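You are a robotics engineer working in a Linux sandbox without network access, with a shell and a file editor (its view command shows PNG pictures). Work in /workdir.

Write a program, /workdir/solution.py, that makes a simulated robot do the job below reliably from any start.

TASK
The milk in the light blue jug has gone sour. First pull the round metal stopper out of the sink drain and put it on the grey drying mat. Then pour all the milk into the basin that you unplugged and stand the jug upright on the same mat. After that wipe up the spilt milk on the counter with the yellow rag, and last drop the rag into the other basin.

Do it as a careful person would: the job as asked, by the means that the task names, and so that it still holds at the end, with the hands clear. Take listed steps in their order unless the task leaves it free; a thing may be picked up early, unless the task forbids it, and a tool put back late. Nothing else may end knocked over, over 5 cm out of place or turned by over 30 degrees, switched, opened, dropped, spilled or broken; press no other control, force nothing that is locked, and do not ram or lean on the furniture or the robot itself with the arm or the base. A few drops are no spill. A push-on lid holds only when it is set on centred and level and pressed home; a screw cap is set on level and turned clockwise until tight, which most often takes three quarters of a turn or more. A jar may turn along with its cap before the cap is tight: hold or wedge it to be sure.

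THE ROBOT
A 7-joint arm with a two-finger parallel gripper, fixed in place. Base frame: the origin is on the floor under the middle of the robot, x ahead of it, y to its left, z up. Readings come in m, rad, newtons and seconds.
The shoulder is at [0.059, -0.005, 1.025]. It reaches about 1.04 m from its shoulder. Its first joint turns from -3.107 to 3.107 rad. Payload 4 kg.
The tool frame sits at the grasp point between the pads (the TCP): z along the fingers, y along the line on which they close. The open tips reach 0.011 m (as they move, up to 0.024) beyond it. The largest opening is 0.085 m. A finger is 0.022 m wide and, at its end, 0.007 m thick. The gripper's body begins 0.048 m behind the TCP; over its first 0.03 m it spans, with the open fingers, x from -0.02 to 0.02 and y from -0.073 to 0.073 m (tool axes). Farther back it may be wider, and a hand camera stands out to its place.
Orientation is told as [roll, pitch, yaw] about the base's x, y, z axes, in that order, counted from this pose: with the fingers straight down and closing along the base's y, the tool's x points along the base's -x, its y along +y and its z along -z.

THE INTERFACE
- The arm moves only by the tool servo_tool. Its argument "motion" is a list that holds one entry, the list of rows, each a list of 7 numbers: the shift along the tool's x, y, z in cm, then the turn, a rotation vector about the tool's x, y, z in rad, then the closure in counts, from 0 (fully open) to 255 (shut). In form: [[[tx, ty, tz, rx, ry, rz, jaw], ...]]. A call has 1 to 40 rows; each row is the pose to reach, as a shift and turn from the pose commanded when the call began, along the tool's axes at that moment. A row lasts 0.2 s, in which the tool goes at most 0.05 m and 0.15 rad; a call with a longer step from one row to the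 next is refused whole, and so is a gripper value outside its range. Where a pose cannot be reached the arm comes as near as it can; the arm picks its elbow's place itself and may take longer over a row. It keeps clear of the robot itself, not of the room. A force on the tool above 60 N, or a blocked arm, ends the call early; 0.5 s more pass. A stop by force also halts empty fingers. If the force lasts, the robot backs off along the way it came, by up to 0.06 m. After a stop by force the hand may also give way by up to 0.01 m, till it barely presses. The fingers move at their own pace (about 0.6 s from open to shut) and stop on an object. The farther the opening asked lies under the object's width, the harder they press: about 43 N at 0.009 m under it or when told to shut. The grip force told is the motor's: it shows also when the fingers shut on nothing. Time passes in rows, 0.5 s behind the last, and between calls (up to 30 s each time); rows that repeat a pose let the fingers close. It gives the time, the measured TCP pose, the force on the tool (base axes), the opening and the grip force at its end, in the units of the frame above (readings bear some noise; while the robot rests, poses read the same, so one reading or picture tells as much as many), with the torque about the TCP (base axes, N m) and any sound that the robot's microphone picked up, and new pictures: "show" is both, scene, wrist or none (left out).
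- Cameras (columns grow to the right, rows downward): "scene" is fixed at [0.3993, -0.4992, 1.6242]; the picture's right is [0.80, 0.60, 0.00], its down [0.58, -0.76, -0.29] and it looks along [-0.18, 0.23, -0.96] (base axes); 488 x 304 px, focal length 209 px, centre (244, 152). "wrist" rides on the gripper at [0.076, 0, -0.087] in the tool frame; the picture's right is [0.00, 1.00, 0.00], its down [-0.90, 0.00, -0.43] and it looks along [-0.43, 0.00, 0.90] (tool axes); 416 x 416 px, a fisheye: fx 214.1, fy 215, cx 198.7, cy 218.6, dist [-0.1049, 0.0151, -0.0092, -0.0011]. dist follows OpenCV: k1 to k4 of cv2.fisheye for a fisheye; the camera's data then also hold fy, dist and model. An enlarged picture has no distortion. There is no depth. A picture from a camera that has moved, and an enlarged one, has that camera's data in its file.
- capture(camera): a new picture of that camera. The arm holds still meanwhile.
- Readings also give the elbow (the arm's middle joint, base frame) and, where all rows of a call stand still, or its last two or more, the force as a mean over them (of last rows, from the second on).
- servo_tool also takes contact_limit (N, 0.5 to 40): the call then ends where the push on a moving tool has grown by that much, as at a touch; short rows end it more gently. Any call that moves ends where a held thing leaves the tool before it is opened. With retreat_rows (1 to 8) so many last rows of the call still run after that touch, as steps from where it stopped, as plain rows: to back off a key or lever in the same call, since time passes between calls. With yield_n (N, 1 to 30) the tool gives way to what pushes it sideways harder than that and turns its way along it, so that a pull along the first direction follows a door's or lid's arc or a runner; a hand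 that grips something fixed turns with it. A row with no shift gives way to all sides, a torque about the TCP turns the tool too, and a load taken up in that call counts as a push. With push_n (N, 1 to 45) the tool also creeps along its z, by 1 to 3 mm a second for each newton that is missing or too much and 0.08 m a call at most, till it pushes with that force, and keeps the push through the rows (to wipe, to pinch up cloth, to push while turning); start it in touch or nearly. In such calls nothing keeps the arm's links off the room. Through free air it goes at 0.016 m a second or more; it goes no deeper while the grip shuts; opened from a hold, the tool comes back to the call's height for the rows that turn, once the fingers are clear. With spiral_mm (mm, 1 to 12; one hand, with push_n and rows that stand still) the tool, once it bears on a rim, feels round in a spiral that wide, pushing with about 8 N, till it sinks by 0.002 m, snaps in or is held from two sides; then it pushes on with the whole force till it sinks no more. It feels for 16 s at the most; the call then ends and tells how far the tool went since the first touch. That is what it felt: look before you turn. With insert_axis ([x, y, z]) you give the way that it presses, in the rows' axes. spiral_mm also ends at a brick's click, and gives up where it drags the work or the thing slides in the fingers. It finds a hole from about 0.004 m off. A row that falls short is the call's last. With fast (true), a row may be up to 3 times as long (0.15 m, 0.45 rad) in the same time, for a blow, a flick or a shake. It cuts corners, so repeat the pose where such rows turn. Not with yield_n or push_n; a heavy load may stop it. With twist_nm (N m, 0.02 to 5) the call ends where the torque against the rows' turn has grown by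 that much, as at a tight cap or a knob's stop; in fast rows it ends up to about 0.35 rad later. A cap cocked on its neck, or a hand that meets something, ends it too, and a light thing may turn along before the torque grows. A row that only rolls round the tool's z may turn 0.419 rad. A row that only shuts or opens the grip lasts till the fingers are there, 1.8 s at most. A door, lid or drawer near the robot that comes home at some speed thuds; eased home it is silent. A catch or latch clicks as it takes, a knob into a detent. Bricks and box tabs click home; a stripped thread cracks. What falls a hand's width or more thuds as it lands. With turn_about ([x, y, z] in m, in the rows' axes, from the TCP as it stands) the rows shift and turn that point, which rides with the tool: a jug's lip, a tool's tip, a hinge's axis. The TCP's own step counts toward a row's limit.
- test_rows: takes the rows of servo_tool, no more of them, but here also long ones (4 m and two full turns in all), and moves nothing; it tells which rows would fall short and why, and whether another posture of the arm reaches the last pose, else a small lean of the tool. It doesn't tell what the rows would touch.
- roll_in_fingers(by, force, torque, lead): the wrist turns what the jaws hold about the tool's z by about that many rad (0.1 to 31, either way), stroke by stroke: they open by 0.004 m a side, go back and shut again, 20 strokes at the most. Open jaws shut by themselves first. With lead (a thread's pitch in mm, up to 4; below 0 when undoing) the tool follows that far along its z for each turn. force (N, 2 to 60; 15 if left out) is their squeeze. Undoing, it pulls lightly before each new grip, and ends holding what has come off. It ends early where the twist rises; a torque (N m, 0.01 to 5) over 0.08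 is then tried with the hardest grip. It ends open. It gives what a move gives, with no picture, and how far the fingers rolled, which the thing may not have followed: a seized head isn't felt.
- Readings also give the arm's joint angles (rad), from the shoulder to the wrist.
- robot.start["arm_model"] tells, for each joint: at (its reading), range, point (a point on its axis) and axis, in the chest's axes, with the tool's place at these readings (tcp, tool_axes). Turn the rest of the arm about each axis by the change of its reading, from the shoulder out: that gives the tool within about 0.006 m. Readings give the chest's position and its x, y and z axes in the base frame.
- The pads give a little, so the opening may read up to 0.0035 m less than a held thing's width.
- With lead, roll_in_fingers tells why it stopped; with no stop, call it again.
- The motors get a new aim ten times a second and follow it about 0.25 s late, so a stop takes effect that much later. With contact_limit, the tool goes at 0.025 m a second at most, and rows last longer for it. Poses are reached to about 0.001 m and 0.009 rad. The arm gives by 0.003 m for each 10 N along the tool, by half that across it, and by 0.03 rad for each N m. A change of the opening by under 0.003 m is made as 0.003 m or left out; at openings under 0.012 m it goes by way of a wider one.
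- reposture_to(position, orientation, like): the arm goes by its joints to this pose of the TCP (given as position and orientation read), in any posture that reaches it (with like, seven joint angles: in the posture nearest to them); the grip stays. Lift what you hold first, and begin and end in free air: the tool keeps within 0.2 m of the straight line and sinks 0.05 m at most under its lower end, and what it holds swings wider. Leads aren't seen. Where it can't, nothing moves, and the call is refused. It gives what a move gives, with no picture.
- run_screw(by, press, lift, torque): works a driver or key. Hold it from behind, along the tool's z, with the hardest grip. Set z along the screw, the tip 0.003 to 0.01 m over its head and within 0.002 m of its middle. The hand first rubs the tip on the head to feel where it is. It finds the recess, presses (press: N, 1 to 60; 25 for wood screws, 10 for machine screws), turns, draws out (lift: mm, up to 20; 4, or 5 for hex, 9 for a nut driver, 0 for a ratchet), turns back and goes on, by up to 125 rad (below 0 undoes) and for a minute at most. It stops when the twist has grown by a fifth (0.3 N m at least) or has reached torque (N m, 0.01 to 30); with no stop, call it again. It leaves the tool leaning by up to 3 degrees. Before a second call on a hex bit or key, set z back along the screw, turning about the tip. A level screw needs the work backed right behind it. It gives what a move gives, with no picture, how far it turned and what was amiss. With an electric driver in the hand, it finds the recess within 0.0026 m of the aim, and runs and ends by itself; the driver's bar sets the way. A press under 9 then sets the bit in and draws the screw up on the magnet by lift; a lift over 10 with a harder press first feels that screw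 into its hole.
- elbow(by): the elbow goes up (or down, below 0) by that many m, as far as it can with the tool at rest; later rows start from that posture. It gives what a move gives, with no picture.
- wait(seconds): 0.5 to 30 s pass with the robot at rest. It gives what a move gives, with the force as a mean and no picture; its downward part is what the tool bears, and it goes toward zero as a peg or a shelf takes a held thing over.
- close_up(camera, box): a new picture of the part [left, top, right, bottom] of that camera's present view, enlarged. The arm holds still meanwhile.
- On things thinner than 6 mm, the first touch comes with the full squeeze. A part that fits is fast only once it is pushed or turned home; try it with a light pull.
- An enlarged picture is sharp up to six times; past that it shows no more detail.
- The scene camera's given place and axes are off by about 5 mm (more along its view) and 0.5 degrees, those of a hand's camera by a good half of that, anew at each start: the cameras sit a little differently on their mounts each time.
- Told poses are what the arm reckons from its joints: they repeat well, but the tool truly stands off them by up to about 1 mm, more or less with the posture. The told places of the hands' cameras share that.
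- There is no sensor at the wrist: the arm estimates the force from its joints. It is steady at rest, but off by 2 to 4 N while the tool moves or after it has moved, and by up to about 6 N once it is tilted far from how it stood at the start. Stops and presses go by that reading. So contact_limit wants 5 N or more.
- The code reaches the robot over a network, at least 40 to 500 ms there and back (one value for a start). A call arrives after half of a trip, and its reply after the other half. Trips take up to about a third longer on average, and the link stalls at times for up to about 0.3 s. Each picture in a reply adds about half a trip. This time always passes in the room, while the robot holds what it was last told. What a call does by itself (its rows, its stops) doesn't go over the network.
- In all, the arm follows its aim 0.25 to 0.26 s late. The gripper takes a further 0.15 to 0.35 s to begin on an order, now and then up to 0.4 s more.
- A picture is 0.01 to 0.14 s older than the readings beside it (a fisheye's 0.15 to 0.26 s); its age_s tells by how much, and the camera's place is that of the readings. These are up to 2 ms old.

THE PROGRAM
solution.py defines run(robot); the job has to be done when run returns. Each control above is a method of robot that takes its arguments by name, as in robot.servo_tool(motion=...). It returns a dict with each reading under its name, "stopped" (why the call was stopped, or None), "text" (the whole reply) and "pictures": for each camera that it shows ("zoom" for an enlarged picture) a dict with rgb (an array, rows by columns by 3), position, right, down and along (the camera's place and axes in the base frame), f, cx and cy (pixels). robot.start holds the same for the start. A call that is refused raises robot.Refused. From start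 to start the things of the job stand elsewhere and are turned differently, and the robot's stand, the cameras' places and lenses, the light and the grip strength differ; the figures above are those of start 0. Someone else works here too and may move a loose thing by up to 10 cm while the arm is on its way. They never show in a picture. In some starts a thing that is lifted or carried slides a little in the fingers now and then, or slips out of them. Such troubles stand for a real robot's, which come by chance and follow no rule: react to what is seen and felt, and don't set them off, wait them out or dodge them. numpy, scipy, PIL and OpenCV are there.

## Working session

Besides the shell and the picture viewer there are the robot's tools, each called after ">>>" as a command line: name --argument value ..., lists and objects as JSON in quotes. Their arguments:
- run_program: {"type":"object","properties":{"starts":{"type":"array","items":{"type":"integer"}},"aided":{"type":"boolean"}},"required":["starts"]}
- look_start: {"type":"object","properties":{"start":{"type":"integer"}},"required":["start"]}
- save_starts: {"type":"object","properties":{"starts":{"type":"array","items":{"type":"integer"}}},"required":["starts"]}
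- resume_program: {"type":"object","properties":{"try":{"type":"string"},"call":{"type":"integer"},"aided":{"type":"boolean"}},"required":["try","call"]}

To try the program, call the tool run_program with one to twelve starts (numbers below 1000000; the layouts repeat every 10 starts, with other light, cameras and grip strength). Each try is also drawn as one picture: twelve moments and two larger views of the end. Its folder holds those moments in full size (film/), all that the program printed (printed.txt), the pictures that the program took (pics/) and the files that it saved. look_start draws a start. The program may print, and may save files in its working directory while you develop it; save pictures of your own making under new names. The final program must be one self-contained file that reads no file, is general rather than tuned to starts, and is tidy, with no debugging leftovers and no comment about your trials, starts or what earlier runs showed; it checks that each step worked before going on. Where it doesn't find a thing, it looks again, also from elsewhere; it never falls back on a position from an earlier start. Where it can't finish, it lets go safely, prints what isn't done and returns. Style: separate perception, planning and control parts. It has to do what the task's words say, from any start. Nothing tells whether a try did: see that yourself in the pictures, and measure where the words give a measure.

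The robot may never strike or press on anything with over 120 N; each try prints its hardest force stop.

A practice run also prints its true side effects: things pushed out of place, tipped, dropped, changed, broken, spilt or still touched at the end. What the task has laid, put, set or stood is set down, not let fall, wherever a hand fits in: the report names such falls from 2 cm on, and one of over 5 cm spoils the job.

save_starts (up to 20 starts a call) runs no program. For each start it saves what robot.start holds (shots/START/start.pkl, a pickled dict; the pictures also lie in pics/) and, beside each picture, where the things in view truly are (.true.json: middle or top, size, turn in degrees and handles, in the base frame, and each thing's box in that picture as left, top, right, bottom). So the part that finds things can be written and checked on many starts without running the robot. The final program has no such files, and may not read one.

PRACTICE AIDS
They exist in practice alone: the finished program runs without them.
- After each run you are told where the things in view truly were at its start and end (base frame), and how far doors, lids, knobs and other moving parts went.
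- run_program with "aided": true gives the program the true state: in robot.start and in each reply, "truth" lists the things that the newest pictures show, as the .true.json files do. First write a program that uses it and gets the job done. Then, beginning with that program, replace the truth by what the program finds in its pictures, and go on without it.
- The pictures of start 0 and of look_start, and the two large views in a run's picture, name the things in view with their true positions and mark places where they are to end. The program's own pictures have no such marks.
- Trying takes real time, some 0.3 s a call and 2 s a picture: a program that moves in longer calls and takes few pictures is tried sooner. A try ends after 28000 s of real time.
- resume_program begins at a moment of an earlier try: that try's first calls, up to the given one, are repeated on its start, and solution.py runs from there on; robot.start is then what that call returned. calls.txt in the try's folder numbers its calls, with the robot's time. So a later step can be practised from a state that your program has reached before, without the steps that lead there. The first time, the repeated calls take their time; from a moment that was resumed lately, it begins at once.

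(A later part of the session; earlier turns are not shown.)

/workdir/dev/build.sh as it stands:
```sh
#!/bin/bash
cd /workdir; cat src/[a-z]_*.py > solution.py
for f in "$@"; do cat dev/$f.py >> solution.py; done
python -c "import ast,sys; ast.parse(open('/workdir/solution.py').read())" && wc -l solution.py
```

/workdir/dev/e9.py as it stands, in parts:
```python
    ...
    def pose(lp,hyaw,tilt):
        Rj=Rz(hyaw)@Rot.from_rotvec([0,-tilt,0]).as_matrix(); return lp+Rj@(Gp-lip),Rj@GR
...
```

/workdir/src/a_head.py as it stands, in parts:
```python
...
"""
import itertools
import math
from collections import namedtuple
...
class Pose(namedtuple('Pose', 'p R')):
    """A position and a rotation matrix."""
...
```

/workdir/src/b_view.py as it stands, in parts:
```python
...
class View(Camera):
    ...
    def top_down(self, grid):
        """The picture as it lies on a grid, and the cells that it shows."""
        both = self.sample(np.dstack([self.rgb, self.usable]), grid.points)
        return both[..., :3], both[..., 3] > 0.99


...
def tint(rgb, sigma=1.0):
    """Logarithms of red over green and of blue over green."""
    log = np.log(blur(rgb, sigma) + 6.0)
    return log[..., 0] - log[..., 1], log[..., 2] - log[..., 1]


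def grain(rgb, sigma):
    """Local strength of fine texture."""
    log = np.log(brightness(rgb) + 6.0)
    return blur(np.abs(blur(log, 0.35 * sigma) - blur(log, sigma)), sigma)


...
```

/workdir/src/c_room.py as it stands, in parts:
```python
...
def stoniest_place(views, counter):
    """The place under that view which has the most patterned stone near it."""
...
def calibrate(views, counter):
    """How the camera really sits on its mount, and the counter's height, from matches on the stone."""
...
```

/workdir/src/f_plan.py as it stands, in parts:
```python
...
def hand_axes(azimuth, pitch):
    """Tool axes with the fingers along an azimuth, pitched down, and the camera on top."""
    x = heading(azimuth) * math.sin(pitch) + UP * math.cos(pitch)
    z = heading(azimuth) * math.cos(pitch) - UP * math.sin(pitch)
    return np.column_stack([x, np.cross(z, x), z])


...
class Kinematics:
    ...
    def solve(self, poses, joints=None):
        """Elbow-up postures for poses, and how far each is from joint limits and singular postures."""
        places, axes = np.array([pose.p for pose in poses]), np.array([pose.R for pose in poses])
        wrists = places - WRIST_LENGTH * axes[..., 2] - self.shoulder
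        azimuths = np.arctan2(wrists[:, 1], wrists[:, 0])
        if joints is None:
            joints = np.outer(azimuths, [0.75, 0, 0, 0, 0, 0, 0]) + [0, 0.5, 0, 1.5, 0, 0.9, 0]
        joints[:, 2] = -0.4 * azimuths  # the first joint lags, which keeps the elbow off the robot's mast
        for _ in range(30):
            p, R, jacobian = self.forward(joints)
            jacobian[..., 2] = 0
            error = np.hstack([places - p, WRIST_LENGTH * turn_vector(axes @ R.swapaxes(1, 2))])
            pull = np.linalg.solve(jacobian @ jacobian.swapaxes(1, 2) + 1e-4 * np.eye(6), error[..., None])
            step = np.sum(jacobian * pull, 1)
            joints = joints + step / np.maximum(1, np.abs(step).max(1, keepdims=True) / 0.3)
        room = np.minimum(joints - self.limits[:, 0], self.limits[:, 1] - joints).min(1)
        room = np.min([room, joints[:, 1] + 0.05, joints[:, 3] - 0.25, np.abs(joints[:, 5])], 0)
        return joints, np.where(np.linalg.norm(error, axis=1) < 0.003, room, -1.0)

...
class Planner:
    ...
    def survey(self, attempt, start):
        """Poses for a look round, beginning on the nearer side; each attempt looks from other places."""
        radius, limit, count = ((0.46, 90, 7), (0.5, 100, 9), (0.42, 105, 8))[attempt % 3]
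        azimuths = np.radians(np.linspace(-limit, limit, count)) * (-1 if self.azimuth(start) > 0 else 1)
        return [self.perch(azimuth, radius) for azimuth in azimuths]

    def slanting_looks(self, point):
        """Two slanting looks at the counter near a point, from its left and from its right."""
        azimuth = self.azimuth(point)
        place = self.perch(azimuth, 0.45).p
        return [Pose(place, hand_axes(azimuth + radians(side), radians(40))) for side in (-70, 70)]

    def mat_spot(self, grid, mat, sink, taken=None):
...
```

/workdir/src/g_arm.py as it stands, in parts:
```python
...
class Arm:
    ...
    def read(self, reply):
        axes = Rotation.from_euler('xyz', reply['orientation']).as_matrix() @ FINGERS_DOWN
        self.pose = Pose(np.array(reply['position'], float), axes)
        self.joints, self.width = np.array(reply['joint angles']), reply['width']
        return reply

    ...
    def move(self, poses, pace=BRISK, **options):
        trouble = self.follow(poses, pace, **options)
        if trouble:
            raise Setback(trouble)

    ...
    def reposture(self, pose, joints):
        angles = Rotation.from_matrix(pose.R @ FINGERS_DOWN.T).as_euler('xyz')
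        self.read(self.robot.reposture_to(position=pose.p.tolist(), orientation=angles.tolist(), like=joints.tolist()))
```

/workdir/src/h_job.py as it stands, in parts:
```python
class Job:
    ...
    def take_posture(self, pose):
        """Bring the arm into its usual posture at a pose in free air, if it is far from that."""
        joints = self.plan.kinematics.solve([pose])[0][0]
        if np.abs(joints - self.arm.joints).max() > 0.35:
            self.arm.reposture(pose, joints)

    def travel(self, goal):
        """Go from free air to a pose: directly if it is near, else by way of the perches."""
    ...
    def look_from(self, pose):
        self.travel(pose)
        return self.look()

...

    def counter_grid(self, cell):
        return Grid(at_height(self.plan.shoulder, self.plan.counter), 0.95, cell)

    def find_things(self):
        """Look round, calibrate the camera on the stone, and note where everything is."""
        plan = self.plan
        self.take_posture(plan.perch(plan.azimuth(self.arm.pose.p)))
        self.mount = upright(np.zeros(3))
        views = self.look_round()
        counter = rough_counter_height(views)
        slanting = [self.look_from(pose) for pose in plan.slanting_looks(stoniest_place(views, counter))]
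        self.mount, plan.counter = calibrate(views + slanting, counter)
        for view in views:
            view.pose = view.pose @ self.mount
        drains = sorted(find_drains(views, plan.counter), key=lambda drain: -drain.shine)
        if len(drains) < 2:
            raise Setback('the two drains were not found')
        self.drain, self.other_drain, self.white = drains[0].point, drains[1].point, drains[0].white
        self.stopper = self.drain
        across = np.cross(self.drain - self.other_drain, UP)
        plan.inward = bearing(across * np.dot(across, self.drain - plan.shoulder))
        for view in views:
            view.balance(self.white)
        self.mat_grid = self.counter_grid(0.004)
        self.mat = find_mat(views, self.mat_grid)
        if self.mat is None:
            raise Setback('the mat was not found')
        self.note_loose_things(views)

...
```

```bash
cd /workdir; python - <<'E'
s=open('src/d_things.py').read()
s='''def surface_votes(views, grid, test):
    """For each cell, how many views show it and how many of these pass a test on (rgb, seen, stone)."""
    shown, passed = np.zeros((2, *grid.points.shape[:2]), int)
    for view in views:
        rgb, seen = view.top_down(grid)
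        sight = grid.points - view.pose.p
        seen &= np.hypot(sight[..., 0], sight[..., 1]) < -1.4 * sight[..., 2]
        red, blue = tint(rgb, 0.006 / grid.cell)
        stone = seen & (grain(rgb, 0.008 / grid.cell) > 0.03) & (blue < red - 0.2)
        if stone.sum() > 100:
            shown += seen
            passed += test(rgb, seen, stone) & seen
    return shown, passed


'''+s
open('src/d_things.py','w').write(s)
E
cat runs/014_start20/log.txt; echo; cat runs/014_start21/log.txt
```

```text
# find_things t 0.0
    REPOSTURE [-0.48  0.15  0.28  1.32 -0.04  1.68 -2.38] -> [-0.51  0.19  0.28  1.1  -0.06  1.77  0.06]
    mv  [0.0611, -0.4098, 1.2205] F [-3.3, -0.5, 0.8] w 0.0852 q [-1.08, 0.2, 0.67, 1.11, -0.14, 1.77, 0.13] 
    mv  [0.0597, -0.459, 1.219] F [0.5, -0.4, 1.4] w 0.0852 q [-1.09, 0.2, 0.67, 1.15, -0.16, 1.58, 0.14] 
   look 1
    mv  [0.2901, -0.3988, 1.2186] F [-3.6, -2.2, 1.8] w 0.0852 q [-0.73, 0.18, 0.43, 1.14, -0.1, 1.57, 0.08] 
   look 2
    mv  [0.4583, -0.2297, 1.2189] F [-3.6, -1.6, 0.5] w 0.0852 q [-0.38, 0.18, 0.19, 1.13, -0.04, 1.57, 0.04] 
   look 3
    mv  [0.5205, -0.0013, 1.2194] F [-1.9, -1.6, -1.0] w 0.0852 q [-0.04, 0.18, -0.05, 1.13, 0.01, 1.56, -0.0] 
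   look 4
    mv  [0.459, 0.2303, 1.219] F [-1.0, -1.2, -0.3] w 0.0852 q [0.31, 0.2, -0.29, 1.12, 0.08, 1.57, -0.05] 
   look 5
    mv  [0.2896, 0.399, 1.2195] F [0.5, -3.1, 0.2] w 0.0852 q [0.68, 0.22, -0.52, 1.12, 0.15, 1.58, -0.1] 
   look 6
    mv  [0.0599, 0.4593, 1.2207] F [1.0, -0.5, -0.3] w 0.0852 q [0.9, 0.31, -1.02, 1.1, 0.34, 1.61, -0.24] 
   look 7
    mv  [0.415, 0.2055, 1.2197] F [-2.0, 0.9, 1.0] w 0.0852 q [0.08, 0.24, -0.64, 1.07, 0.16, 1.78, -0.13] 
    REPOSTURE [ 0.08  0.24 -0.64  1.07  0.16  1.78 -0.13] -> [ 0.37  0.19 -0.22  1.09  0.05  1.76 -0.04]
    mv  [0.45, 0.2258, 1.2191] F [-3.8, -3.0, 0.1] w 0.0852 q [0.9, 0.29, -0.24, 1.31, 0.92, 1.74, -1.75] 
   look 8
    mv  [0.4489, 0.2258, 1.2204] F [-0.9, 1.2, -1.2] w 0.0852 q [2.35, -0.87, 1.27, 1.35, 0.21, 1.38, 0.88] 
   look 9

# find_things t 0.0
    REPOSTURE [-2.02 -0.49 -1.23  1.45 -0.48  1.84 -2.45] -> [-0.01  0.18  0.01  1.1  -0.    1.76  0.  ]
    mv  [0.0609, -0.4111, 1.2218] F [1.9, 0.4, -0.5] w 0.0853 q [-1.07, 0.21, 0.7, 1.1, -0.16, 1.78, 0.15] 
    mv  [0.0596, -0.4595, 1.2203] F [1.5, 1.2, 0.0] w 0.0853 q [-1.06, 0.2, 0.7, 1.14, -0.17, 1.58, 0.14] 
   look 1
    mv  [0.291, -0.3984, 1.2193] F [0.4, 0.0, -0.2] w 0.0853 q [-0.7, 0.18, 0.47, 1.15, -0.1, 1.57, 0.08] 
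   look 2
    mv  [0.459, -0.2303, 1.2199] F [0.5, -0.2, 0.2] w 0.0853 q [-0.36, 0.18, 0.22, 1.13, -0.05, 1.57, 0.04] 
   look 3
    mv  [0.5203, -0.001, 1.2209] F [1.4, 1.3, 0.9] w 0.0853 q [-0.02, 0.18, -0.02, 1.12, -0.0, 1.58, 0.0] 
   look 4
    mv  [0.4578, 0.231, 1.2196] F [-0.2, -0.2, 0.7] w 0.0853 q [0.34, 0.19, -0.26, 1.13, 0.07, 1.57, -0.05] 
   look 5
    mv  [0.2911, 0.399, 1.2199] F [-1.4, -1.6, -0.4] w 0.0853 q [0.68, 0.22, -0.49, 1.12, 0.12, 1.57, -0.09] 
   look 6
    mv  [0.0598, 0.4608, 1.2188] F [-0.6, 0.4, -0.6] w 0.0853 q [1.08, 0.25, -0.71, 1.11, 0.21, 1.58, -0.15] 
   look 7
    mv  [0.061, 0.4504, 1.2202] F [-0.9, 2.2, 0.9] w 0.0853 q [1.5, 0.43, -0.98, 1.29, 1.16, 1.97, -1.89] 
   look 8
    mv  [0.06, 0.4507, 1.2198] F [-1.3, -0.2, -1.5] w 0.0853 q [0.64, 0.45, -1.95, 1.71, 1.29, 1.6, -1.54] the arm fell short of a pose
>>> Setback: the arm fell short of a pose
# get_clear t 48.4
    grip 0  [0.0601, 0.4507, 1.2198] F [-1.3, -0.2, -1.4] w 0.0853 g 0.1 
# find_things t 49.2
    REPOSTURE [ 0.63  0.45 -1.95  1.71  1.29  1.6  -1.54] -> [ 1.12  0.24 -0.65  1.08  0.17  1.77 -0.14]
    mv  [-0.0277, 0.4925, 1.2208] F [1.5, 0.0, -2.1] w 0.0853 q [1.04, 0.31, -1.06, 1.16, 0.38, 1.44, -0.26] 
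   look 9
    mv  [0.1901, 0.4827, 1.2197] F [-0.8, -1.2, 0.4] w 0.0853 q [0.68, 0.27, -0.9, 1.16, 0.29, 1.42, -0.2] 
   look 10
    mv  [0.3815, 0.3825, 1.2211] F [-1.1, 0.2, 0.1] w 0.0853 q [0.33, 0.24, -0.77, 1.16, 0.24, 1.41, -0.17] 
   look 11
    mv  [0.5129, 0.2108, 1.2203] F [-1.7, 2.2, 0.2] w 0.0853 q [0.0, 0.22, -0.58, 1.17, 0.16, 1.39, -0.11] 
   look 12
    mv  [0.5599, 0.0015, 1.2201] F [-2.9, 2.6, 1.2] w 0.0853 q [-0.32, 0.2, -0.43, 1.17, 0.11, 1.39, -0.08] 
   look 13
    mv  [0.5125, -0.2117, 1.2202] F [0.5, 2.9, 0.8] w 0.0853 q [-0.6, 0.18, -0.2, 1.18, 0.05, 1.38, -0.04] 
   look 14
    mv  [0.3831, -0.3834, 1.2205] F [-0.1, 0.3, -0.6] w 0.0853 q [-0.86, 0.18, 0.02, 1.18, -0.0, 1.39, 0.0] 
   look 15
    mv  [0.1889, -0.4834, 1.2205] F [1.4, 1.6, -0.2] w 0.0853 q [-1.18, 0.17, 0.17, 1.19, -0.04, 1.39, 0.04] 
   look 16
    mv  [-0.0276, -0.4922, 1.2196] F [2.3, -0.5, -1.0] w 0.0853 q [-1.44, 0.18, 0.4, 1.19, -0.1, 1.39, 0.08] 
   look 17
    mv  [-0.0116, 0.4046, 1.2196] F [-0.1, -1.0, -0.3] w 0.0853 q [1.01, 0.39, -1.28, 1.07, 0.44, 1.83, -0.36] 
>>> Setback: it found no way there; nothing moved
# get_clear t 101.1
    grip 0  [-0.0114, 0.4046, 1.2196] F [-0.1, -1.0, -0.3] w 0.0853 g 0.0 
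# find_things t 102.0
>>> Setback: it found no way there; nothing moved
# get_clear t 102.0
    grip 0  [-0.0115, 0.4046, 1.2196] F [0.0, -1.1, -0.2] w 0.0853 g 0.0 
# get_clear t 102.9
    grip 0  [-0.0115, 0.4046, 1.2196] F [0.0, -1.1, -0.3] w 0.0853 g 0.0 
>>> Not done: find the sink and the mat; put the stopper on the mat; pour the milk away and stand the jug on the mat; wipe up the spilt milk; drop the rag into the other basin.
    mv  [-0.0115, 0.4046, 1.2196] F [0.0, -1.1, -0.2] w 0.0853 q [1.01, 0.39, -1.28, 1.07, 0.44, 1.83, -0.36] 
```

```bash
cd /workdir; python - <<'E'
s=open('src/f_plan.py').read()
s=s.replace('''        """Two slanting looks at the counter near a point, from its left and from its right."""
        azimuth = self.azimuth(point)
        place = self.perch(azimuth, 0.45).p
        return [Pose(place, hand_axes(azimuth + radians(side), radians(40))) for side in (-70, 70)]
''','''        """A perch near a point, and two slanting looks at the counter from there, to the right and to the left."""
        azimuth = np.clip(self.azimuth(point), -radians(60), radians(60))
        perch = self.perch(azimuth, 0.46)
        return perch, [Pose(perch.p, hand_axes(azimuth + radians(side), radians(40))) for side in (-70, 70)]
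''')
s=s.replace("joints[:, 2] = -0.4 * azimuths","joints[:, 2] = -0.45 * azimuths")
s=s.replace("((0.46, 90, 7), (0.5, 100, 9), (0.42, 105, 8))","((0.46, 90, 7), (0.48, 88, 8), (0.43, 90, 10))")
open('src/f_plan.py','w').write(s)
s=open('src/h_job.py').read()
s=s.replace('''        slanting = [self.look_from(pose) for pose in plan.slanting_looks(stoniest_place(views, counter))]
        self.mount, plan.counter = calibrate(views + slanting, counter)
''','''        self.mount, plan.counter = calibrate(views + self.look_aslant(stoniest_place(views, counter)), counter)
''')
s=s.replace('''    def counter_grid(''','''    def look_aslant(self, point):
        perch, poses = self.plan.slanting_looks(point)
        self.travel(perch)
        views = []
        for pose in poses:
            views.append(self.look_from(pose))
            self.arm.move([perch])
        return views

    def counter_grid(''')
s=s.replace('''            self.arm.reposture(pose, joints)
''','''            with contextlib.suppress(self.arm.robot.Refused):
                self.arm.reposture(pose, joints)
''')
open('src/h_job.py','w').write(s)
s=open('src/a_head.py').read()
s=s.replace("import itertools\n","import contextlib\nimport itertools\n")
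open('src/a_head.py','w').write(s)
E
dev/build.sh trace
```

```text
1477 solution.py
```

>>> run_program --starts '[20,21]' --aided true

```text
start 20: the program ran to its end; ended at 194 s after 102 calls; force stops 0; side effects: none; picture: runs/015_start20/film.png
truly, at the start (base frame, m): sink stopper middle [0.38, -0.493, 0.742], turned -45.0 degrees; drying mat middle [0.763, -0.092, 0.917], turned -46.0 degrees; milk jug middle [0.502, 0.153, 0.975], turned 9.0 degrees; washing-up sink middle [0.38, -0.493, 0.811], turned -45.0 degrees; yellow rag middle [0.176, -0.566, 0.915], its own corners [[0.098, -0.528, 0.884], [0.207, -0.639, 0.881], [0.253, -0.602, 0.896], [0.145, -0.49, 0.894]], 47% lying open; disposer sink middle [0.101, -0.772, 0.824], turned -45.0 degrees
truly, at the end (base frame, m): sink stopper middle [0.38, -0.493, 0.742], turned -45.0 degrees; drying mat middle [0.763, -0.092, 0.917], turned -46.0 degrees; milk jug middle [0.502, 0.153, 0.975], turned 9.0 degrees; washing-up sink middle [0.38, -0.493, 0.811], turned -45.0 degrees; yellow rag middle [0.176, -0.566, 0.915], its own corners [[0.098, -0.528, 0.884], [0.207, -0.639, 0.881], [0.253, -0.602, 0.896], [0.145, -0.49, 0.894]], 47% lying open; disposer sink middle [0.101, -0.772, 0.824], turned -45.0 degrees; loofah scrubber middle [0.259, -0.646, 0.938]
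truly, parts that move: faucet lever turns from 0 (shut) to 28 (open) degrees: -0 at the start, -0 to -0 on the way, -0 at the end; faucet spout turns from -45 (shut) to 45 (open) degrees: 33 at the start, 33 to 33 on the way, 33 at the end; range front right burner dial turns from 0 (shut) to 240 (open) degrees: 0 at the start, 0 to 0 on the way, 0 at the end; range back right burner dial turns from 0 (shut) to 240 (open) degrees: 0 at the start, 0 to 0 on the way, 0 at the end; disposer plate turns from 0 (shut) to 360 (open) degrees: 0 at the start, 0 to 0 on the way, 0 at the end
Setback: the stopper is no longer under the hand
Setback: the fingers missed the stopper's knob
Setback: the fingers missed the stopper's knob
Setback: the fingers missed the stopper's knob
Setback: the fingers missed the stopper's knob
Not done: put the stopper on the mat; pour the milk away and stand the jug on the mat; wipe up the spilt milk; drop the rag into the other basin.

start 21: the program ran to its end; ended at 595 s after 279 calls; force stops 0; side effects: none; picture: runs/015_start21/film.png
truly, at the start (base frame, m): sink stopper middle [0.617, 0.12, 0.742], turned 0.0 degrees; drying mat middle [0.646, 0.615, 0.917], turned -1.0 degrees; milk jug middle [0.239, 0.554, 0.975], turned 0.0 degrees; washing-up sink middle [0.617, 0.12, 0.811], turned 0.0 degrees; yellow rag middle [0.524, -0.076, 0.915], its own corners [[0.443, -0.104, 0.884], [0.598, -0.106, 0.881], [0.604, -0.047, 0.896], [0.448, -0.044, 0.894]], 47% lying open; disposer sink middle [0.617, -0.275, 0.824], turned 0.0 degrees; loofah scrubber middle [0.64, -0.074, 0.938]
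truly, at the end (base frame, m): sink stopper middle [0.488, 0.46, 0.935], turned 6.0 degrees; drying mat middle [0.646, 0.615, 0.917], turned -1.0 degrees; milk jug middle [0.632, 0.439, 0.979], turned -92.0 degrees; washing-up sink middle [0.617, 0.12, 0.811], turned 0.0 degrees; yellow rag middle [0.546, 0.019, 0.758], its own corners [[0.473, 0.052, 0.748], [0.622, 0.042, 0.748], [0.589, 0.038, 0.748], [0.494, 0.022, 0.754]], 40% lying open; disposer sink middle [0.617, -0.275, 0.824], turned 0.0 degrees; loofah scrubber middle [0.641, -0.072, 0.938]; faucet lever middle [0.833, -0.075, 1.063], turned to -0.0 degrees (shut 0.0, open 28.0); faucet spout middle [0.824, -0.085, 1.008], turned to 33.0 degrees (shut -45.0, open 45.0)
truly, parts that move: faucet lever turns from 0 (shut) to 28 (open) degrees: -0 at the start, -0 to -0 on the way, -0 at the end; faucet spout turns from -45 (shut) to 45 (open) degrees: 33 at the start, 33 to 33 on the way, 33 at the end; faucet mixer turns from -40 (shut) to 40 (open) degrees: 30 at the start, 30 to 30 on the way, 30 at the end; first sink cabinet door turns from 0 (shut) to 90 (open) degrees: 0 at the start, 0 to 0 on the way, 0 at the end; narrow drawer slides from 0 (shut) to 420 (open) mm: 0 at the start, 0 to 0 on the way, 0 at the end; disposer plate turns from 0 (shut) to 360 (open) degrees: 0 at the start, 0 to 0 on the way, 0 at the end
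Setback: stopped in row 7: the held thing left the tool; the commanded pose is now the measured one
Setback: stopped in row 7: the held thing left the tool; the commanded pose is now the measured one
Setback: milk still shows on the counter
Setback: milk still shows on the counter
Setback: milk still shows on the counter
Not done: wipe up the spilt milk; drop the rag into the other basin.
```

```bash
cd /workdir; sed -n '26,60p' runs/015_start20/log.txt | cut -c1-220; echo; sed -n '24,150p' runs/015_start21/log.txt | cut -c1-200
```

```text
    mv  [0.4585, 0.2302, 1.22] F [-1.6, 0.9, 2.1] w 0.0852 q [0.34, 0.19, -0.25, 1.13, 0.06, 1.57, -0.05] 
# note_loose_things t 66.3
  find_spills [(array([0.339, 0.25 , 0.915]), 37.7)]
  find_rag (array([ 0.1794, -0.5664,  0.9149]), 128) true [0.176, -0.566, 0.915]
  jugs [array([0.4881, 0.1521, 0.9149]), array([ 0.5441, -0.5159,  0.9149]), array([ 0.3681, -0.2359,  0.9149])] spills [array([0.3388, 0.25  , 0.9149])] rag [ 0.1794 -0.5664  0.9149]
  mount [-0.0007 -0.0019  0.0026] [ 0.0038 -0.0027  0.0016] counter 0.9149 white [1.1255 1.     0.7976] drains [-0.1111 -0.7491  0.7804] [ 0.3797 -0.4927  0.7457] inward -62.4 spot [ 0.5321 -0.0879  0.9349]
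# stopper_is_on_mat t 66.3
    mv  [-0.028, -0.4025, 1.2233] F [-1.3, -0.8, -0.7] w 0.0852 q [-1.24, 0.22, 0.78, 1.1, -0.18, 1.78, 0.16] 
    mv  [-0.0835, -0.631, 0.9601] F [-0.4, -1.7, -0.1] w 0.0852 q [-1.44, 0.63, 0.61, 1.45, -0.56, 0.77, 0.42] 
   look 10
  find_stopper None
  find_stopper None
  find_stopper None
    mv  [-0.0843, -0.6313, 0.9612] F [-0.1, -1.3, -1.1] w 0.0852 q [-1.44, 0.63, 0.61, 1.44, -0.56, 0.78, 0.42] 
   look 11
  find_stopper None
  find_stopper None
  find_stopper None
    mv  [0.2007, -0.3873, 1.218] F [-0.7, -1.5, 0.8] w 0.0852 q [-0.83, 0.2, 0.54, 1.1, -0.11, 1.77, 0.1] 
    mv  [0.1948, -0.3731, 1.1219] F [0.0, -2.0, 0.8] w 0.0852 q [-0.8, 0.16, 0.52, 1.46, -0.08, 1.48, 0.09] 
   look 12
  find_stopper None
  find_stopper [ 0.3515 -0.4835  0.7804]
  stopper False [ 0.3515 -0.4835  0.7804] true [0.38, -0.493, 0.742]
# take_stopper t 96.6
    mv  [0.272, -0.3508, 1.2201] F [-2.6, -2.0, 0.1] w 0.0479 q [-0.7, 0.19, 0.45, 1.1, -0.09, 1.77, 0.09] 
    mv  [0.3508, -0.4803, 0.894] F [-1.9, -2.5, 0.5] w 0.0479 q [-0.8, 0.56, 0.34, 1.7, -0.34, 0.62, 0.28] 
   look 13
  find_stopper None
>>> Setback: the stopper is no longer under the hand
# get_clear t 105.0
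    grip 110  [0.3508, -0.48, 0.8943] F [-1.9, -2.2, 0.8] w 0.0479 g 0.0 
    mv  [0.3405, -0.4636, 1.1099] F [-1.5, -0.8, -0.2] w 0.0479 q [-0.73, 0.33, 0.44, 1.32, -0.18, 1.21, 0.14] 
# stopper_is_on_mat t 109.5
    mv  [0.303, -0.4039, 0.9755] F [-1.2, -0.7, 1.1] w 0.0479 q [-0.7, 0.27, 0.42, 1.85, -0.18, 0.76, 0.18] 

   look 9
    mv  [0.2902, 0.3981, 1.2196] F [-0.1, 0.7, -1.0] w 0.0853 q [0.67, 0.22, -0.52, 1.12, 0.13, 1.57, -0.09] 
# note_loose_things t 55.8
  find_spills [(array([0.085, 0.62 , 0.915]), 66.8), (array([0.237, 0.527, 0.915]), 9.3), (array([0.245, 0.596, 0.915]), 7.3), (array([0.225, 0.643, 0.915]), 5.1)]
  find_rag (array([ 0.5309, -0.074 ,  0.9152]), 136) true [0.524, -0.076, 0.915]
  jugs [array([0.228 , 0.5481, 0.9152]), array([0.296 , 0.4921, 0.9152]), array([0.752 , 0.2201, 0.9152])] spills [array([0.0852, 0.62  , 0.9152]), array([0.2367, 0.5269, 0.9152]), array([0.2448, 0.59
  mount [0.0022 0.001  0.0009] [0.003  0.001  0.0045] counter 0.9152 white [0.9888 1.     0.934 ] drains [0.6186 0.1214 0.7411] [ 0.6142 -0.2742  0.7524] inward -0.6 spot [0.48   0.4561 0.9352]
# stopper_is_on_mat t 55.8
    mv  [0.4596, 0.0865, 1.2198] F [-0.4, 1.3, -0.8] w 0.0853 q [0.1, 0.19, -0.15, 1.09, 0.03, 1.76, -0.03] 
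    mv  [0.521, 0.0992, 0.9761] F [-1.3, 0.8, 2.9] w 0.0853 q [0.1, 0.27, -0.14, 1.83, 0.07, 0.75, -0.06] 
   look 10
  find_stopper [0.6156 0.1174 0.7411]
  stopper False [0.6156 0.1174 0.7411] true [0.617, 0.12, 0.742]
# take_stopper t 69.4
    mv  [0.6122, 0.1169, 0.854] F [-0.7, -0.2, 1.3] w 0.0479 q [0.14, 0.62, -0.1, 1.72, 0.12, 0.49, -0.09] 
   look 11
  drain [0.617  0.1192 0.7211] true [0.617, 0.12, 0.742]
  find_stopper [0.608  0.1172 0.7211]
    mv  [0.6046, 0.1155, 0.7739] F [-2.5, 0.5, 1.5] w 0.0479 q [0.17, 0.76, -0.06, 1.8, 0.13, 0.27, -0.12] 
    mv {'contact_limit': 8} [0.6039, 0.1164, 0.7568] F [-2.4, 0.2, 2.0] w 0.0482 q [0.18, 0.79, -0.05, 1.81, 0.13, 0.23, -0.12] stopped in row 6: the force on the tool changed by as much as was aske
    mv  [0.6039, 0.1162, 0.7599] F [0.4, 0.0, -0.1] w 0.0482 q [0.18, 0.78, -0.04, 1.82, 0.13, 0.23, -0.12] 
    grip 255  [0.6037, 0.1159, 0.7609] F [-0.1, 0.3, 0.9] w 0.0212 g 43.4 
    mv  [0.6046, 0.116, 0.7912] F [-0.5, 1.2, -1.9] w 0.0212 q [0.18, 0.72, -0.05, 1.8, 0.13, 0.3, -0.12] 
# put_stopper_on_mat t 80.7
    mv  [0.4752, 0.4552, 0.9831] F [-1.0, 2.8, -0.3] w 0.0212 q [0.84, 0.6, -0.12, 1.28, 0.29, 1.02, -0.72] 
    mv {'contact_limit': 6} [0.4766, 0.4551, 0.9609] F [0.0, 0.0, 0.7] w 0.0212 q [0.84, 0.62, -0.12, 1.32, 0.3, 0.97, -0.73] stopped in row 7: the force on the tool changed by as much as was aske
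    grip 110  [0.4765, 0.455, 0.9613] F [0.3, -0.6, 0.2] w 0.0482 g 0.1 
    mv  [0.4761, 0.4534, 1.0615] F [-1.2, 1.9, 0.1] w 0.0482 q [0.84, 0.56, -0.13, 1.1, 0.26, 1.24, -0.66] 
# stopper_is_on_mat t 89.3
    mv  [0.4049, 0.3752, 1.0938] F [-0.9, 0.6, -1.4] w 0.0482 q [0.58, 0.19, -0.3, 1.59, 0.09, 0.95, -0.08] 
   look 12
  find_stopper [0.486  0.4591 0.9352]
  stopper True [0.486  0.4591 0.9352] true [0.488, 0.46, 0.935]
# locate_jug t 92.4
    mv  [0.1787, 0.392, 1.2203] F [0.8, 1.6, -0.6] w 0.0482 q [0.92, 0.22, -0.5, 1.08, 0.12, 1.77, -0.1] 
    mv  [0.203, 0.4669, 1.1127] F [0.0, -0.5, -0.4] w 0.0482 q [0.88, 0.21, -0.49, 1.5, 0.13, 1.12, -0.1] 
   look 13
  jugfit [0.2283 0.5523 0.9189] yaw -0.1 tilt 0.0 q 0.89 err [ 0.3 -1.7  3.9] yaw -0.1 truetilt 0
  full True
# turn_jug t 98.2
    mv  [0.2218, 0.5112, 1.082] F [-0.4, 2.6, 0.2] w 0.0356 q [0.94, 0.65, -0.74, 0.97, 0.42, 1.65, 1.43] 
   look 14
  jugfit [0.2278 0.5542 0.9177] yaw 3.0 tilt 0.0 q 0.91 err [-0.2  0.2  2.7] yaw 3.0 truetilt 0
    mv  [0.2208, 0.5148, 1.0659] F [-0.2, 0.6, 1.0] w 0.0356 q [0.94, 0.66, -0.74, 1.01, 0.42, 1.61, 1.43] 
    mv {'contact_limit': 8} [0.2205, 0.5134, 1.0212] F [0.7, 0.0, 1.0] w 0.0356 q [0.91, 0.67, -0.73, 1.14, 0.43, 1.48, 1.4] 
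    grip 255  [0.2202, 0.515, 1.0226] F [-0.6, 2.5, 1.0] w 0.0072 g 43.5 
    mv  [0.1869, 0.5484, 1.0235] F [-1.5, 1.9, 4.2] w 0.0072 q [1.16, 0.68, -0.42, 1.02, 0.27, 1.5, 0.2] 
    grip 150  [0.1874, 0.5487, 1.0239] F [-0.9, 0.2, -1.9] w 0.0349 g 0.0 
    mv  [0.189, 0.5484, 1.0885] F [0.4, -0.3, -0.6] w 0.0349 q [1.19, 0.7, -0.41, 0.76, 0.26, 1.74, 0.23] 
# locate_jug t 118.8
    mv  [0.2033, 0.4694, 1.1122] F [-1.4, 0.9, -1.8] w 0.0349 q [0.95, 0.19, -0.39, 1.52, 0.09, 1.09, -0.08] 
   look 15
  jugfit [0.2229 0.551  0.9189] yaw -73.7 tilt 0.0 q 0.93 err [1.7 0.5 3.9] yaw 0.3 truetilt 0
  full True
# take_jug t 121.8
    mv  [0.1896, 0.4576, 1.0932] F [1.1, 2.1, 2.6] w 0.0248 q [1.49, 0.34, -0.52, 1.87, 1.25, 1.4, -2.15] 
   look 16
  jugfit [0.2214 0.551  0.9179] yaw -73.8 tilt 0.0 q 0.94 err [ 1.4 -0.9  2.9] yaw 0.2 truetilt 0
    mv  [0.1887, 0.4575, 1.012] F [1.2, 2.1, 1.2] w 0.0248 q [1.54, 0.49, -0.48, 1.99, 1.35, 1.36, -2.42] 
   look 17
  jugfit [0.2221 0.5516 0.916 ] yaw -74.8 tilt 0.0 q 0.90 err [ 1.  -0.1  1. ] yaw -0.8 truetilt 0
    mv  [0.1871, 0.458, 1.0121] F [1.2, 1.9, -0.3] w 0.0248 q [1.55, 0.5, -0.48, 1.97, 1.34, 1.38, -2.42] 
    mv {'contact_limit': 8} [0.2372, 0.4759, 0.9823] F [-1.6, 1.1, 1.3] w 0.0248 q [1.46, 0.56, -0.42, 1.99, 1.46, 1.28, -2.46] 
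    mv  [0.2354, 0.4791, 0.9831] F [0.1, 1.8, 0.1] w 0.0248 q [1.45, 0.56, -0.43, 1.98, 1.45, 1.27, -2.44] 
    grip 255  [0.2349, 0.4799, 0.9835] F [-1.6, 2.5, 1.0] w 0.0108 g 43.6 
    mv  [0.2343, 0.4793, 0.9974] F [-1.2, 2.3, -5.9] w 0.0108 q [1.45, 0.53, -0.44, 1.96, 1.42, 1.28, -2.38] 
   look 18
  jugfit [0.2257 0.5522 0.927 ] yaw -73.6 tilt 1.8 q 0.93 err [-0.8  3.   1. ] yaw 0.4 truetilt 1
# pour t 138.6
    mv  [0.4983, 0.0657, 1.0399] F [2.0, 3.0, -4.9] w 0.0108 q [0.78, 0.44, 0.01, 1.86, 1.03, 1.36, -2.3] 
   look 19
  jugfit [0.5682 0.0944 0.9682] yaw -151.4 tilt 0.4 q 0.77 err [-3.7  0.5 -0.8] yaw 0.6 truetilt 1
    mv  [0.6143, 0.1299, 1.0742] F [3.7, 4.0, -3.1] w 0.0108 q [0.82, 0.92, 0.06, 1.57, 1.52, 1.74, -0.49] 
    mv  [0.4984, 0.0666, 1.0397] F [3.4, 1.6, -2.8] w 0.0108 q [0.77, 0.44, -0.0, 1.84, 1.03, 1.37, -2.3] 
   look 20
  jugfit [0.569  0.0946 0.9675] yaw -151.5 tilt 0.6 q 0.77 err [-3.1  1.1 -1.5] yaw 0.5 truetilt 1
# put_jug_on_mat t 172.3
    mv  [0.6241, 0.3761, 1.0471] F [1.0, 2.2, -1.4] w 0.0108 q [0.78, 0.54, -0.15, 1.65, 1.49, 0.76, -1.93] 
   look 21
  jugfit [0.6392 0.4506 0.9749] yaw -90.8 tilt 2.8 q 0.89 err [-2.7  6.  -1.1] yaw 0.2 truetilt 1
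    mv  [0.6222, 0.3777, 1.0053] F [-0.4, 2.8, -1.7] w 0.0108 q [0.8, 0.6, -0.13, 1.7, 1.6, 0.74, -2.07] 
    mv {'contact_limit': 6} [0.6235, 0.3772, 0.9894] F [0.0, 3.8, 1.4] w 0.0108 q [0.78, 0.62, -0.14, 1.72, 1.67, 0.74, -2.15] 
    grip 180  [0.6235, 0.3772, 0.9899] F [-1.0, 2.5, 3.5] w 0.0248 g 0.0 
    mv  [0.6249, 0.3743, 0.9857] F [0.1, 4.3, 1.2] w 0.0248 q [0.78, 0.63, -0.13, 1.75, 1.74, 0.74, -2.2] 
    mv  [0.5732, 0.3725, 1.0971] F [-2.0, 1.8, -0.3] w 0.0248 q [0.81, 0.4, -0.21, 1.71, 1.41, 0.84, -1.84] 
# locate_jug t 184.7
    mv  [0.5585, 0.3932, 1.1092] F [-0.9, -0.4, 0.2] w 0.0248 q [0.21, 0.61, -0.92, 1.12, 0.62, 1.2, -0.36] 
   look 22
  jugfit [0.6323 0.4487 0.9218] yaw -92.1 tilt 0.0 q 0.84 err [ 1.3 -0.   2.8] yaw -0.1 truetilt 0
  full False
# locate_spills t 188.4
    mv  [0.1227, 0.4077, 1.2209] F [-0.1, -0.4, -1.5] w 0.0248 q [0.72, 0.38, -1.2, 1.05, 0.41, 1.84, -0.33] 
    REPOSTURE [ 0.72  0.38 -1.2   1.05  0.41  1.84 -0.33] -> [ 0.96  0.24 -0.65  1.08  0.16  1.78 -0.14]
    mv  [0.1367, 0.5059, 1.073] F [-0.8, 1.4, -1.6] w 0.0248 q [0.92, 0.25, -0.62, 1.63, 0.23, 0.9, -0.19] 
   look 23
    mv  [0.0239, 0.5099, 1.0728] F [0.9, -1.4, -2.5] w 0.0248 q [1.09, 0.26, -0.71, 1.63, 0.27, 0.89, -0.22] 
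   look 24
  find_spills [(array([0.087, 0.618, 0.915]), 69.0)]
# take_rag t 200.7
    mv  [0.454, -0.12, 1.2188] F [-1.5, 0.5, 0.0] w 0.0853 q [-0.23, 0.2, 0.1, 1.09, -0.02, 1.77, 0.02] 
    mv  [0.4617, -0.1253, 1.0997] F [-1.2, -0.4, 0.8] w 0.0853 q [-0.22, 0.16, 0.09, 1.52, -0.01, 1.33, 0.02] 
   look 25
    mv  [0.4811, -0.003, 1.0985] F [-0.4, -1.1, 1.4] w 0.0853 q [-0.04, 0.17, -0.04, 1.51, 0.01, 1.34, -0.01] 
   look 26
  find_rag (array([ 0.5232, -0.072 ,  0.9152]), 125) true [0.524, -0.076, 0.915]
    mv  [0.5228, -0.0727, 1.0354] F [0.9, -0.7, 2.2] w 0.0853 q [-0.23, 0.26, -0.06, 1.62, -0.03, 1.07, 0.21] 
   look 27
    mv  [0.5237, -0.0716, 0.9796] F [-0.8, -0.1, 0.3] w 0.0853 q [-0.22, 0.31, -0.06, 1.74, -0.03, 0.89, 0.21] 
    mv {'contact_limit': 10} [0.5238, -0.0723, 0.9305] F [0.4, -0.1, 2.1] w 0.0853 q [-0.22, 0.37, -0.05, 1.83, -0.03, 0.74, 0.21] 
    grip 255  [0.523, -0.0739, 0.9308] F [0.3, -1.7, 0.7] w 0.0425 g 43.2 
    mv  [0.5237, -0.0718, 0.966] F [-0.2, -0.3, -0.1] w 0.023 q [-0.23, 0.32, -0.06, 1.77, -0.03, 0.85, 0.21] stopped in row 7: the held thing left the tool; the commanded pose is 
>>> Setback: stopped in row 7: the held thing left the tool; the commanded pose is now the measured one
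# get_clear t 224.2
    mv  [0.5114, -0.0723, 1.1104] F [0.0, -0.8, -0.9] w 0.0 q [-0.23, 0.19, -0.05, 1.46, -0.04, 1.29, 0.21] 
# take_rag t 226.6
    mv  [0.4561, -0.1238, 1.099] F [0.6, 0.5, 1.2] w 0.085 q [-0.28, 0.16, 0.04, 1.52, -0.01, 1.35, 0.01] 
   look 28
    mv  [0.4749, -0.002, 1.1002] F [0.8, -2.2, 0.5] w 0.085 q [-0.09, 0.16, -0.1, 1.51, 0.02, 1.35, -0.02] 
   look 29
  find_rag (array([ 0.5233, -0.0746,  0.9152]), 139) true [0.525, -0.067, 0.912]
    mv  [0.5248, -0.0752, 1.0351] F [-0.7, -0.1, 2.1] w 0.085 q [-0.22, 0.26, -0.04, 1.61, -0.02, 1.06, 0.16] 
   look 30
    mv  [0.5235, -0.0742, 0.98] F [0.7, -1.1, 1.2] w 0.085 q [-0.21, 0.3, -0.04, 1.74, -0.02, 0.89, 0.16] 
    mv {'contact_limit': 10} [0.5233, -0.0743, 0.9308] F [0.0, 0.2, 0.6] w 0.085 q [-0.21, 0.37, -0.04, 1.83, -0.02, 0.74, 0.16] 
    grip 255  [0.5229, -0.0737, 0.9308] F [-2.4, 2.3, 1.0] w 0.0428 g 41.1 
    mv  [0.5232, -0.0751, 0.9654] F [0.3, 0.6, 0.0] w 0.023 q [-0.22, 0.32, -0.04, 1.78, -0.03, 0.84, 0.17] stopped in row 7: the held thing left the tool; the commanded pose is 
>>> Setback: stopped in row 7: the held thing left the tool; the commanded pose is now the measured one
```

```bash
cd /workdir; grep -h -B1 -A2 "^raggrip" runs/01[12]_*/log.txt | grep -v ragover | cut -c1-120; sed -n '151,215p' runs/015_start21/log.txt | cut -c1-150
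```

```text
[0.246, -0.495, 0.915]
raggrip t 172.5 p [0.2476, -0.4936, 0.9326] F [1.5, 1.7, 2.1] T [0.07, -0.11, 0.02] w 0.0428 g 26.4 q [-1.13, 0.49, 0.21
ragup t 176.8 p [0.2461, -0.4948, 1.0676] F [-1.2, -1.8, 0.1] T [0.14, -0.03, 0.06] w 0.0065 g 11.2 q [-1.11, 0.38, 0.25
--
[0.524, -0.076, 0.915]
raggrip t 170.6 p [0.5233, -0.0739, 0.9334] F [-1.2, 5.1, 2.7] T [-0.24, -0.01, -0.05] w 0.0428 g 31.2 q [-0.15, 0.36, 0
ragup t 176.0 p [0.5243, -0.0763, 1.0669] F [-0.5, 2.0, -0.2] T [-0.39, -0.22, -0.02] w 0.006 g 7.7 q [-0.14, 0.24, 0.07
--
[0.524, -0.076, 0.915]
raggrip t 150.7 p [0.524, -0.0735, 0.933] F [-0.6, 4.6, 2.0] T [0.09, 0.09, -0.06] w 0.0425 g 43.2 q [-0.18, 0.36, 0.02,
ragup t 155.0 p [0.5243, -0.0762, 1.068] F [0.3, 0.6, -1.1] T [-0.07, -0.04, 0.07] w 0.0043 g 43.8 q [-0.17, 0.24, 0.03,
--
[0.246, -0.566, 0.915]
raggrip t 178.5 p [0.2476, -0.5645, 0.9331] F [3.0, 2.5, 2.1] T [0.06, 0.05, 0.2] w 0.0428 g 31.9 q [-1.35, 0.64, -0.07,
ragup t 183.5 p [0.2466, -0.5651, 1.0677] F [1.2, 0.2, 0.2] T [-0.06, 0.28, 0.14] w 0.0059 g 11.5 q [-1.33, 0.56, -0.05,
--
[0.624, -0.176, 0.915]
raggrip t 184.4 p [0.6239, -0.1737, 0.9318] F [2.5, 3.7, 1.3] T [-0.05, 0.46, 0.09] w 0.0423 g 40.7 q [-0.31, 0.62, 0.05
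ragup t 189.8 p [0.6232, -0.177, 1.0659] F [-0.1, 0.1, -0.4] T [-0.1, 0.07, -0.01] w 0.006 g 10.4 q [-0.3, 0.54, 0.07, 1
--
[0.524, 0.024, 0.915]
raggrip t 155.2 p [0.5241, 0.0262, 0.9334] F [-2.0, 4.3, 2.3] T [0.08, 0.02, -0.04] w 0.0428 g 30.0 q [0.06, 0.36, 0.0, 
ragup t 159.4 p [0.5239, 0.024, 1.0674] F [-0.5, -0.6, 0.7] T [-0.05, 0.01, -0.19] w 0.0047 g 30.7 q [0.06, 0.23, 0.0, 1
--
[0.178, -0.495, 0.915]
raggrip t 179.2 p [0.1769, -0.4939, 0.9328] F [1.2, 1.1, -0.6] T [0.15, -0.41, -0.1] w 0.0429 g 21.3 q [-1.05, 0.49, 0.5
ragup t 182.8 p [0.1751, -0.4953, 1.0675] F [-1.1, 0.4, 0.3] T [-0.03, -0.25, -0.01] w 0.0069 g 8.8 q [-1.03, 0.37, 0.59
--
[0.524, -0.276, 0.915]
raggrip t 142.5 p [0.5242, -0.2739, 0.9327] F [1.4, 4.0, 0.1] T [-0.19, -0.03, -0.03] w 0.0422 g 44.1 q [-0.48, 0.52, 0.
ragup t 147.6 p [0.5242, -0.2761, 1.0677] F [-0.7, -1.5, -1.9] T [0.28, -0.18, 0.05] w 0.0064 g 12.8 q [-0.46, 0.42, 0.2
--
[0.474, -0.326, 0.915]
raggrip t 187.6 p [0.4736, -0.3243, 0.9328] F [-2.8, 2.8, 2.6] T [0.41, -0.05, 0.05] w 0.0428 g 24.4 q [1.67, -1.25, 1.3
ragup t 192.2 p [0.4737, -0.3258, 1.0676] F [0.4, -1.6, -1.2] T [0.18, -0.03, 0.12] w 0.0051 g 16.0 q [1.73, -1.05, 1.23
# get_clear t 244.5
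    mv  [0.5099, -0.0742, 1.1101] F [-0.9, -0.8, -1.7] w 0.0 q [-0.22, 0.19, -0.04, 1.47, -0.03, 1.28, 0.16] 
# take_rag t 246.7
    mv  [0.4567, -0.1263, 1.0999] F [-0.1, 0.0, 0.6] w 0.0853 q [-0.28, 0.16, 0.04, 1.52, -0.01, 1.35, 0.01] 
   look 31
    mv  [0.4751, -0.0049, 1.1] F [-0.3, -0.6, 1.4] w 0.0853 q [-0.09, 0.16, -0.09, 1.52, 0.01, 1.35, -0.01] 
   look 32
  find_rag (array([0.5358, 0.0199, 0.7652]), 84) true [0.535, 0.014, 0.756]
    mv  [0.5353, 0.0205, 1.0353] F [0.0, 0.3, 1.3] w 0.0853 q [-0.0, 0.28, -0.09, 1.59, 0.08, 1.08, -0.24] 
   look 33
    mv  [0.5364, 0.0199, 0.8053] F [0.4, -0.4, 1.8] w 0.0853 q [0.04, 0.61, -0.03, 1.95, 0.14, 0.38, -0.33] 
    mv {'contact_limit': 10} [0.5362, 0.0212, 0.7851] F [-0.8, 1.3, 1.6] w 0.0853 q [0.07, 0.65, -0.0, 1.96, 0.15, 0.32, -0.34] stopped in row 7: the 
    grip 255 {'rows': 8, 'push_n': 8} [0.5395, 0.0195, 0.7787] F [0.8, -0.4, 8.1] w 0.0058 g 44.2 
    mv  [0.5383, 0.0201, 0.8094] F [-0.6, 0.4, -0.3] w 0.005 q [0.05, 0.6, -0.02, 1.94, 0.14, 0.39, -0.32] 
    mv  [0.5385, 0.0194, 1.1048] F [-0.2, -0.1, -2.2] w 0.005 q [0.02, 0.25, -0.07, 1.41, 0.06, 1.28, -0.22] 
# wipe_up t 270.0
    mv  [0.0787, 0.4106, 1.2208] F [0.2, -0.4, -0.2] w 0.0047 q [1.04, 0.25, -0.7, 1.07, 0.18, 1.78, -0.14] 
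    mv  [0.0831, 0.5173, 1.1355] F [-0.6, -0.7, 0.5] w 0.0047 q [1.0, 0.24, -0.68, 1.45, 0.22, 1.08, -0.18] 
   look 34
    mv  [0.0875, 0.6182, 0.97] F [-1.9, -0.9, -0.4] w 0.0047 q [1.21, 0.69, -0.59, 1.27, 0.46, 1.04, -0.3] 
    mv {'contact_limit': 6} [0.0871, 0.6177, 0.9513] F [0.5, 0.3, 2.1] w 0.0047 q [1.22, 0.7, -0.57, 1.31, 0.47, 0.99, -0.32] stopped in row 6: the fo
    mv {'push_n': 5} [0.0289, 0.6556, 0.9499] F [0.9, -2.0, 0.2] w 0.0047 q [1.39, 0.78, -0.51, 1.13, 0.45, 1.08, -0.36] 
    mv  [0.0825, 0.5183, 1.1342] F [-0.2, -0.6, 0.8] w 0.0047 q [1.05, 0.22, -0.61, 1.46, 0.19, 1.06, -0.15] 
   look 35
  find_spills []
    mv  [0.1315, 0.6615, 0.9714] F [-1.8, -0.1, 0.1] w 0.0047 q [1.22, 0.78, -0.52, 1.06, 0.4, 1.12, -0.16] 
    mv {'contact_limit': 6} [0.1312, 0.6625, 0.9526] F [-0.5, 0.5, 2.0] w 0.0047 q [1.23, 0.8, -0.51, 1.08, 0.41, 1.09, -0.17] stopped in row 7: the f
    mv {'push_n': 5} [0.1245, 0.5694, 0.9497] F [-3.4, 0.4, 6.9] w 0.0047 q [1.13, 0.58, -0.51, 1.5, 0.35, 0.87, -0.19] 
    mv  [0.0842, 0.5186, 1.131] F [-1.2, 0.1, -1.9] w 0.0047 q [1.06, 0.23, -0.6, 1.46, 0.2, 1.07, -0.15] 
   look 36
  find_spills []
  film 39.9
    mv  [0.0301, 0.656, 0.9711] F [-0.1, 1.1, 0.1] w 0.0047 q [1.43, 0.74, -0.43, 1.1, 0.37, 1.1, -0.32] 
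    mv {'contact_limit': 6} [0.0297, 0.6565, 0.9524] F [-0.7, 0.6, 1.9] w 0.0047 q [1.42, 0.76, -0.42, 1.14, 0.38, 1.05, -0.32] stopped in row 7: the 
    mv {'push_n': 5} [0.1379, 0.582, 0.9474] F [-1.5, 3.9, 7.2] w 0.0047 q [1.15, 0.6, -0.46, 1.46, 0.32, 0.88, -0.14] 
    mv  [0.0821, 0.519, 1.1295] F [0.4, -1.2, -0.1] w 0.0047 q [1.1, 0.23, -0.55, 1.44, 0.17, 1.08, -0.13] 
   look 37
  find_spills []
  film 9.8
    mv  [0.0355, 0.5724, 0.9716] F [-0.2, -1.8, -0.3] w 0.0047 q [1.34, 0.55, -0.47, 1.46, 0.37, 0.94, -0.37] 
    mv {'contact_limit': 6} [0.0358, 0.5732, 0.9527] F [-0.9, -0.4, 2.1] w 0.0047 q [1.34, 0.57, -0.47, 1.49, 0.38, 0.89, -0.38] stopped in row 7: the
    mv {'push_n': 5} [0.0425, 0.6659, 0.9499] F [2.3, 0.5, 4.0] w 0.0047 q [1.42, 0.78, -0.41, 1.09, 0.38, 1.08, -0.3] 
    mv  [0.0816, 0.5182, 1.1318] F [-0.6, -0.9, 0.1] w 0.0047 q [1.13, 0.22, -0.5, 1.46, 0.15, 1.06, -0.12] 
   look 38
  find_spills []
  film 19.3
    mv  [0.1372, 0.5787, 0.9717] F [-0.7, -1.5, -1.4] w 0.0047 q [1.16, 0.57, -0.43, 1.42, 0.27, 0.94, -0.1] 
    mv {'contact_limit': 6} [0.1377, 0.5779, 0.9528] F [0.6, -0.1, 1.9] w 0.0047 q [1.16, 0.58, -0.42, 1.46, 0.28, 0.89, -0.11] stopped in row 6: the 
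    mv {'push_n': 5} [0.0293, 0.6549, 0.9512] F [-0.2, -1.9, 2.5] w 0.0047 q [1.46, 0.75, -0.36, 1.13, 0.33, 1.05, -0.29] 
    mv  [0.082, 0.5175, 1.1349] F [-1.1, 1.1, -0.6] w 0.0047 q [1.18, 0.2, -0.44, 1.46, 0.13, 1.06, -0.1] 
   look 39
  find_spills []
  film 3.4
    mv  [0.1317, 0.6625, 0.9705] F [-0.9, 0.1, -0.5] w 0.0047 q [1.29, 0.75, -0.36, 1.06, 0.27, 1.09, -0.08] 
    mv {'contact_limit': 6} [0.1309, 0.6635, 0.9523] F [0.0, 0.1, 2.4] w 0.0047 q [1.29, 0.77, -0.35, 1.1, 0.27, 1.05, -0.09] stopped in row 7: the fo
    mv {'push_n': 5} [0.125, 0.5693, 0.9489] F [-4.8, 1.6, 7.1] w 0.0047 q [1.21, 0.56, -0.38, 1.49, 0.25, 0.87, -0.11] 
    mv  [0.0841, 0.5181, 1.1314] F [-1.2, 1.0, -1.3] w 0.0047 q [1.18, 0.21, -0.45, 1.46, 0.15, 1.06, -0.11] 
   look 40
  find_spills []
  film 26.3
>>> Setback: milk still shows on the counter
# get_clear t 373.6
# wipe_up t 373.6
    mv  [0.0817, 0.5182, 1.1353] F [0.5, -0.7, -1.7] w 0.0047 q [1.17, 0.21, -0.45, 1.45, 0.13, 1.08, -0.11] 
   look 41
```

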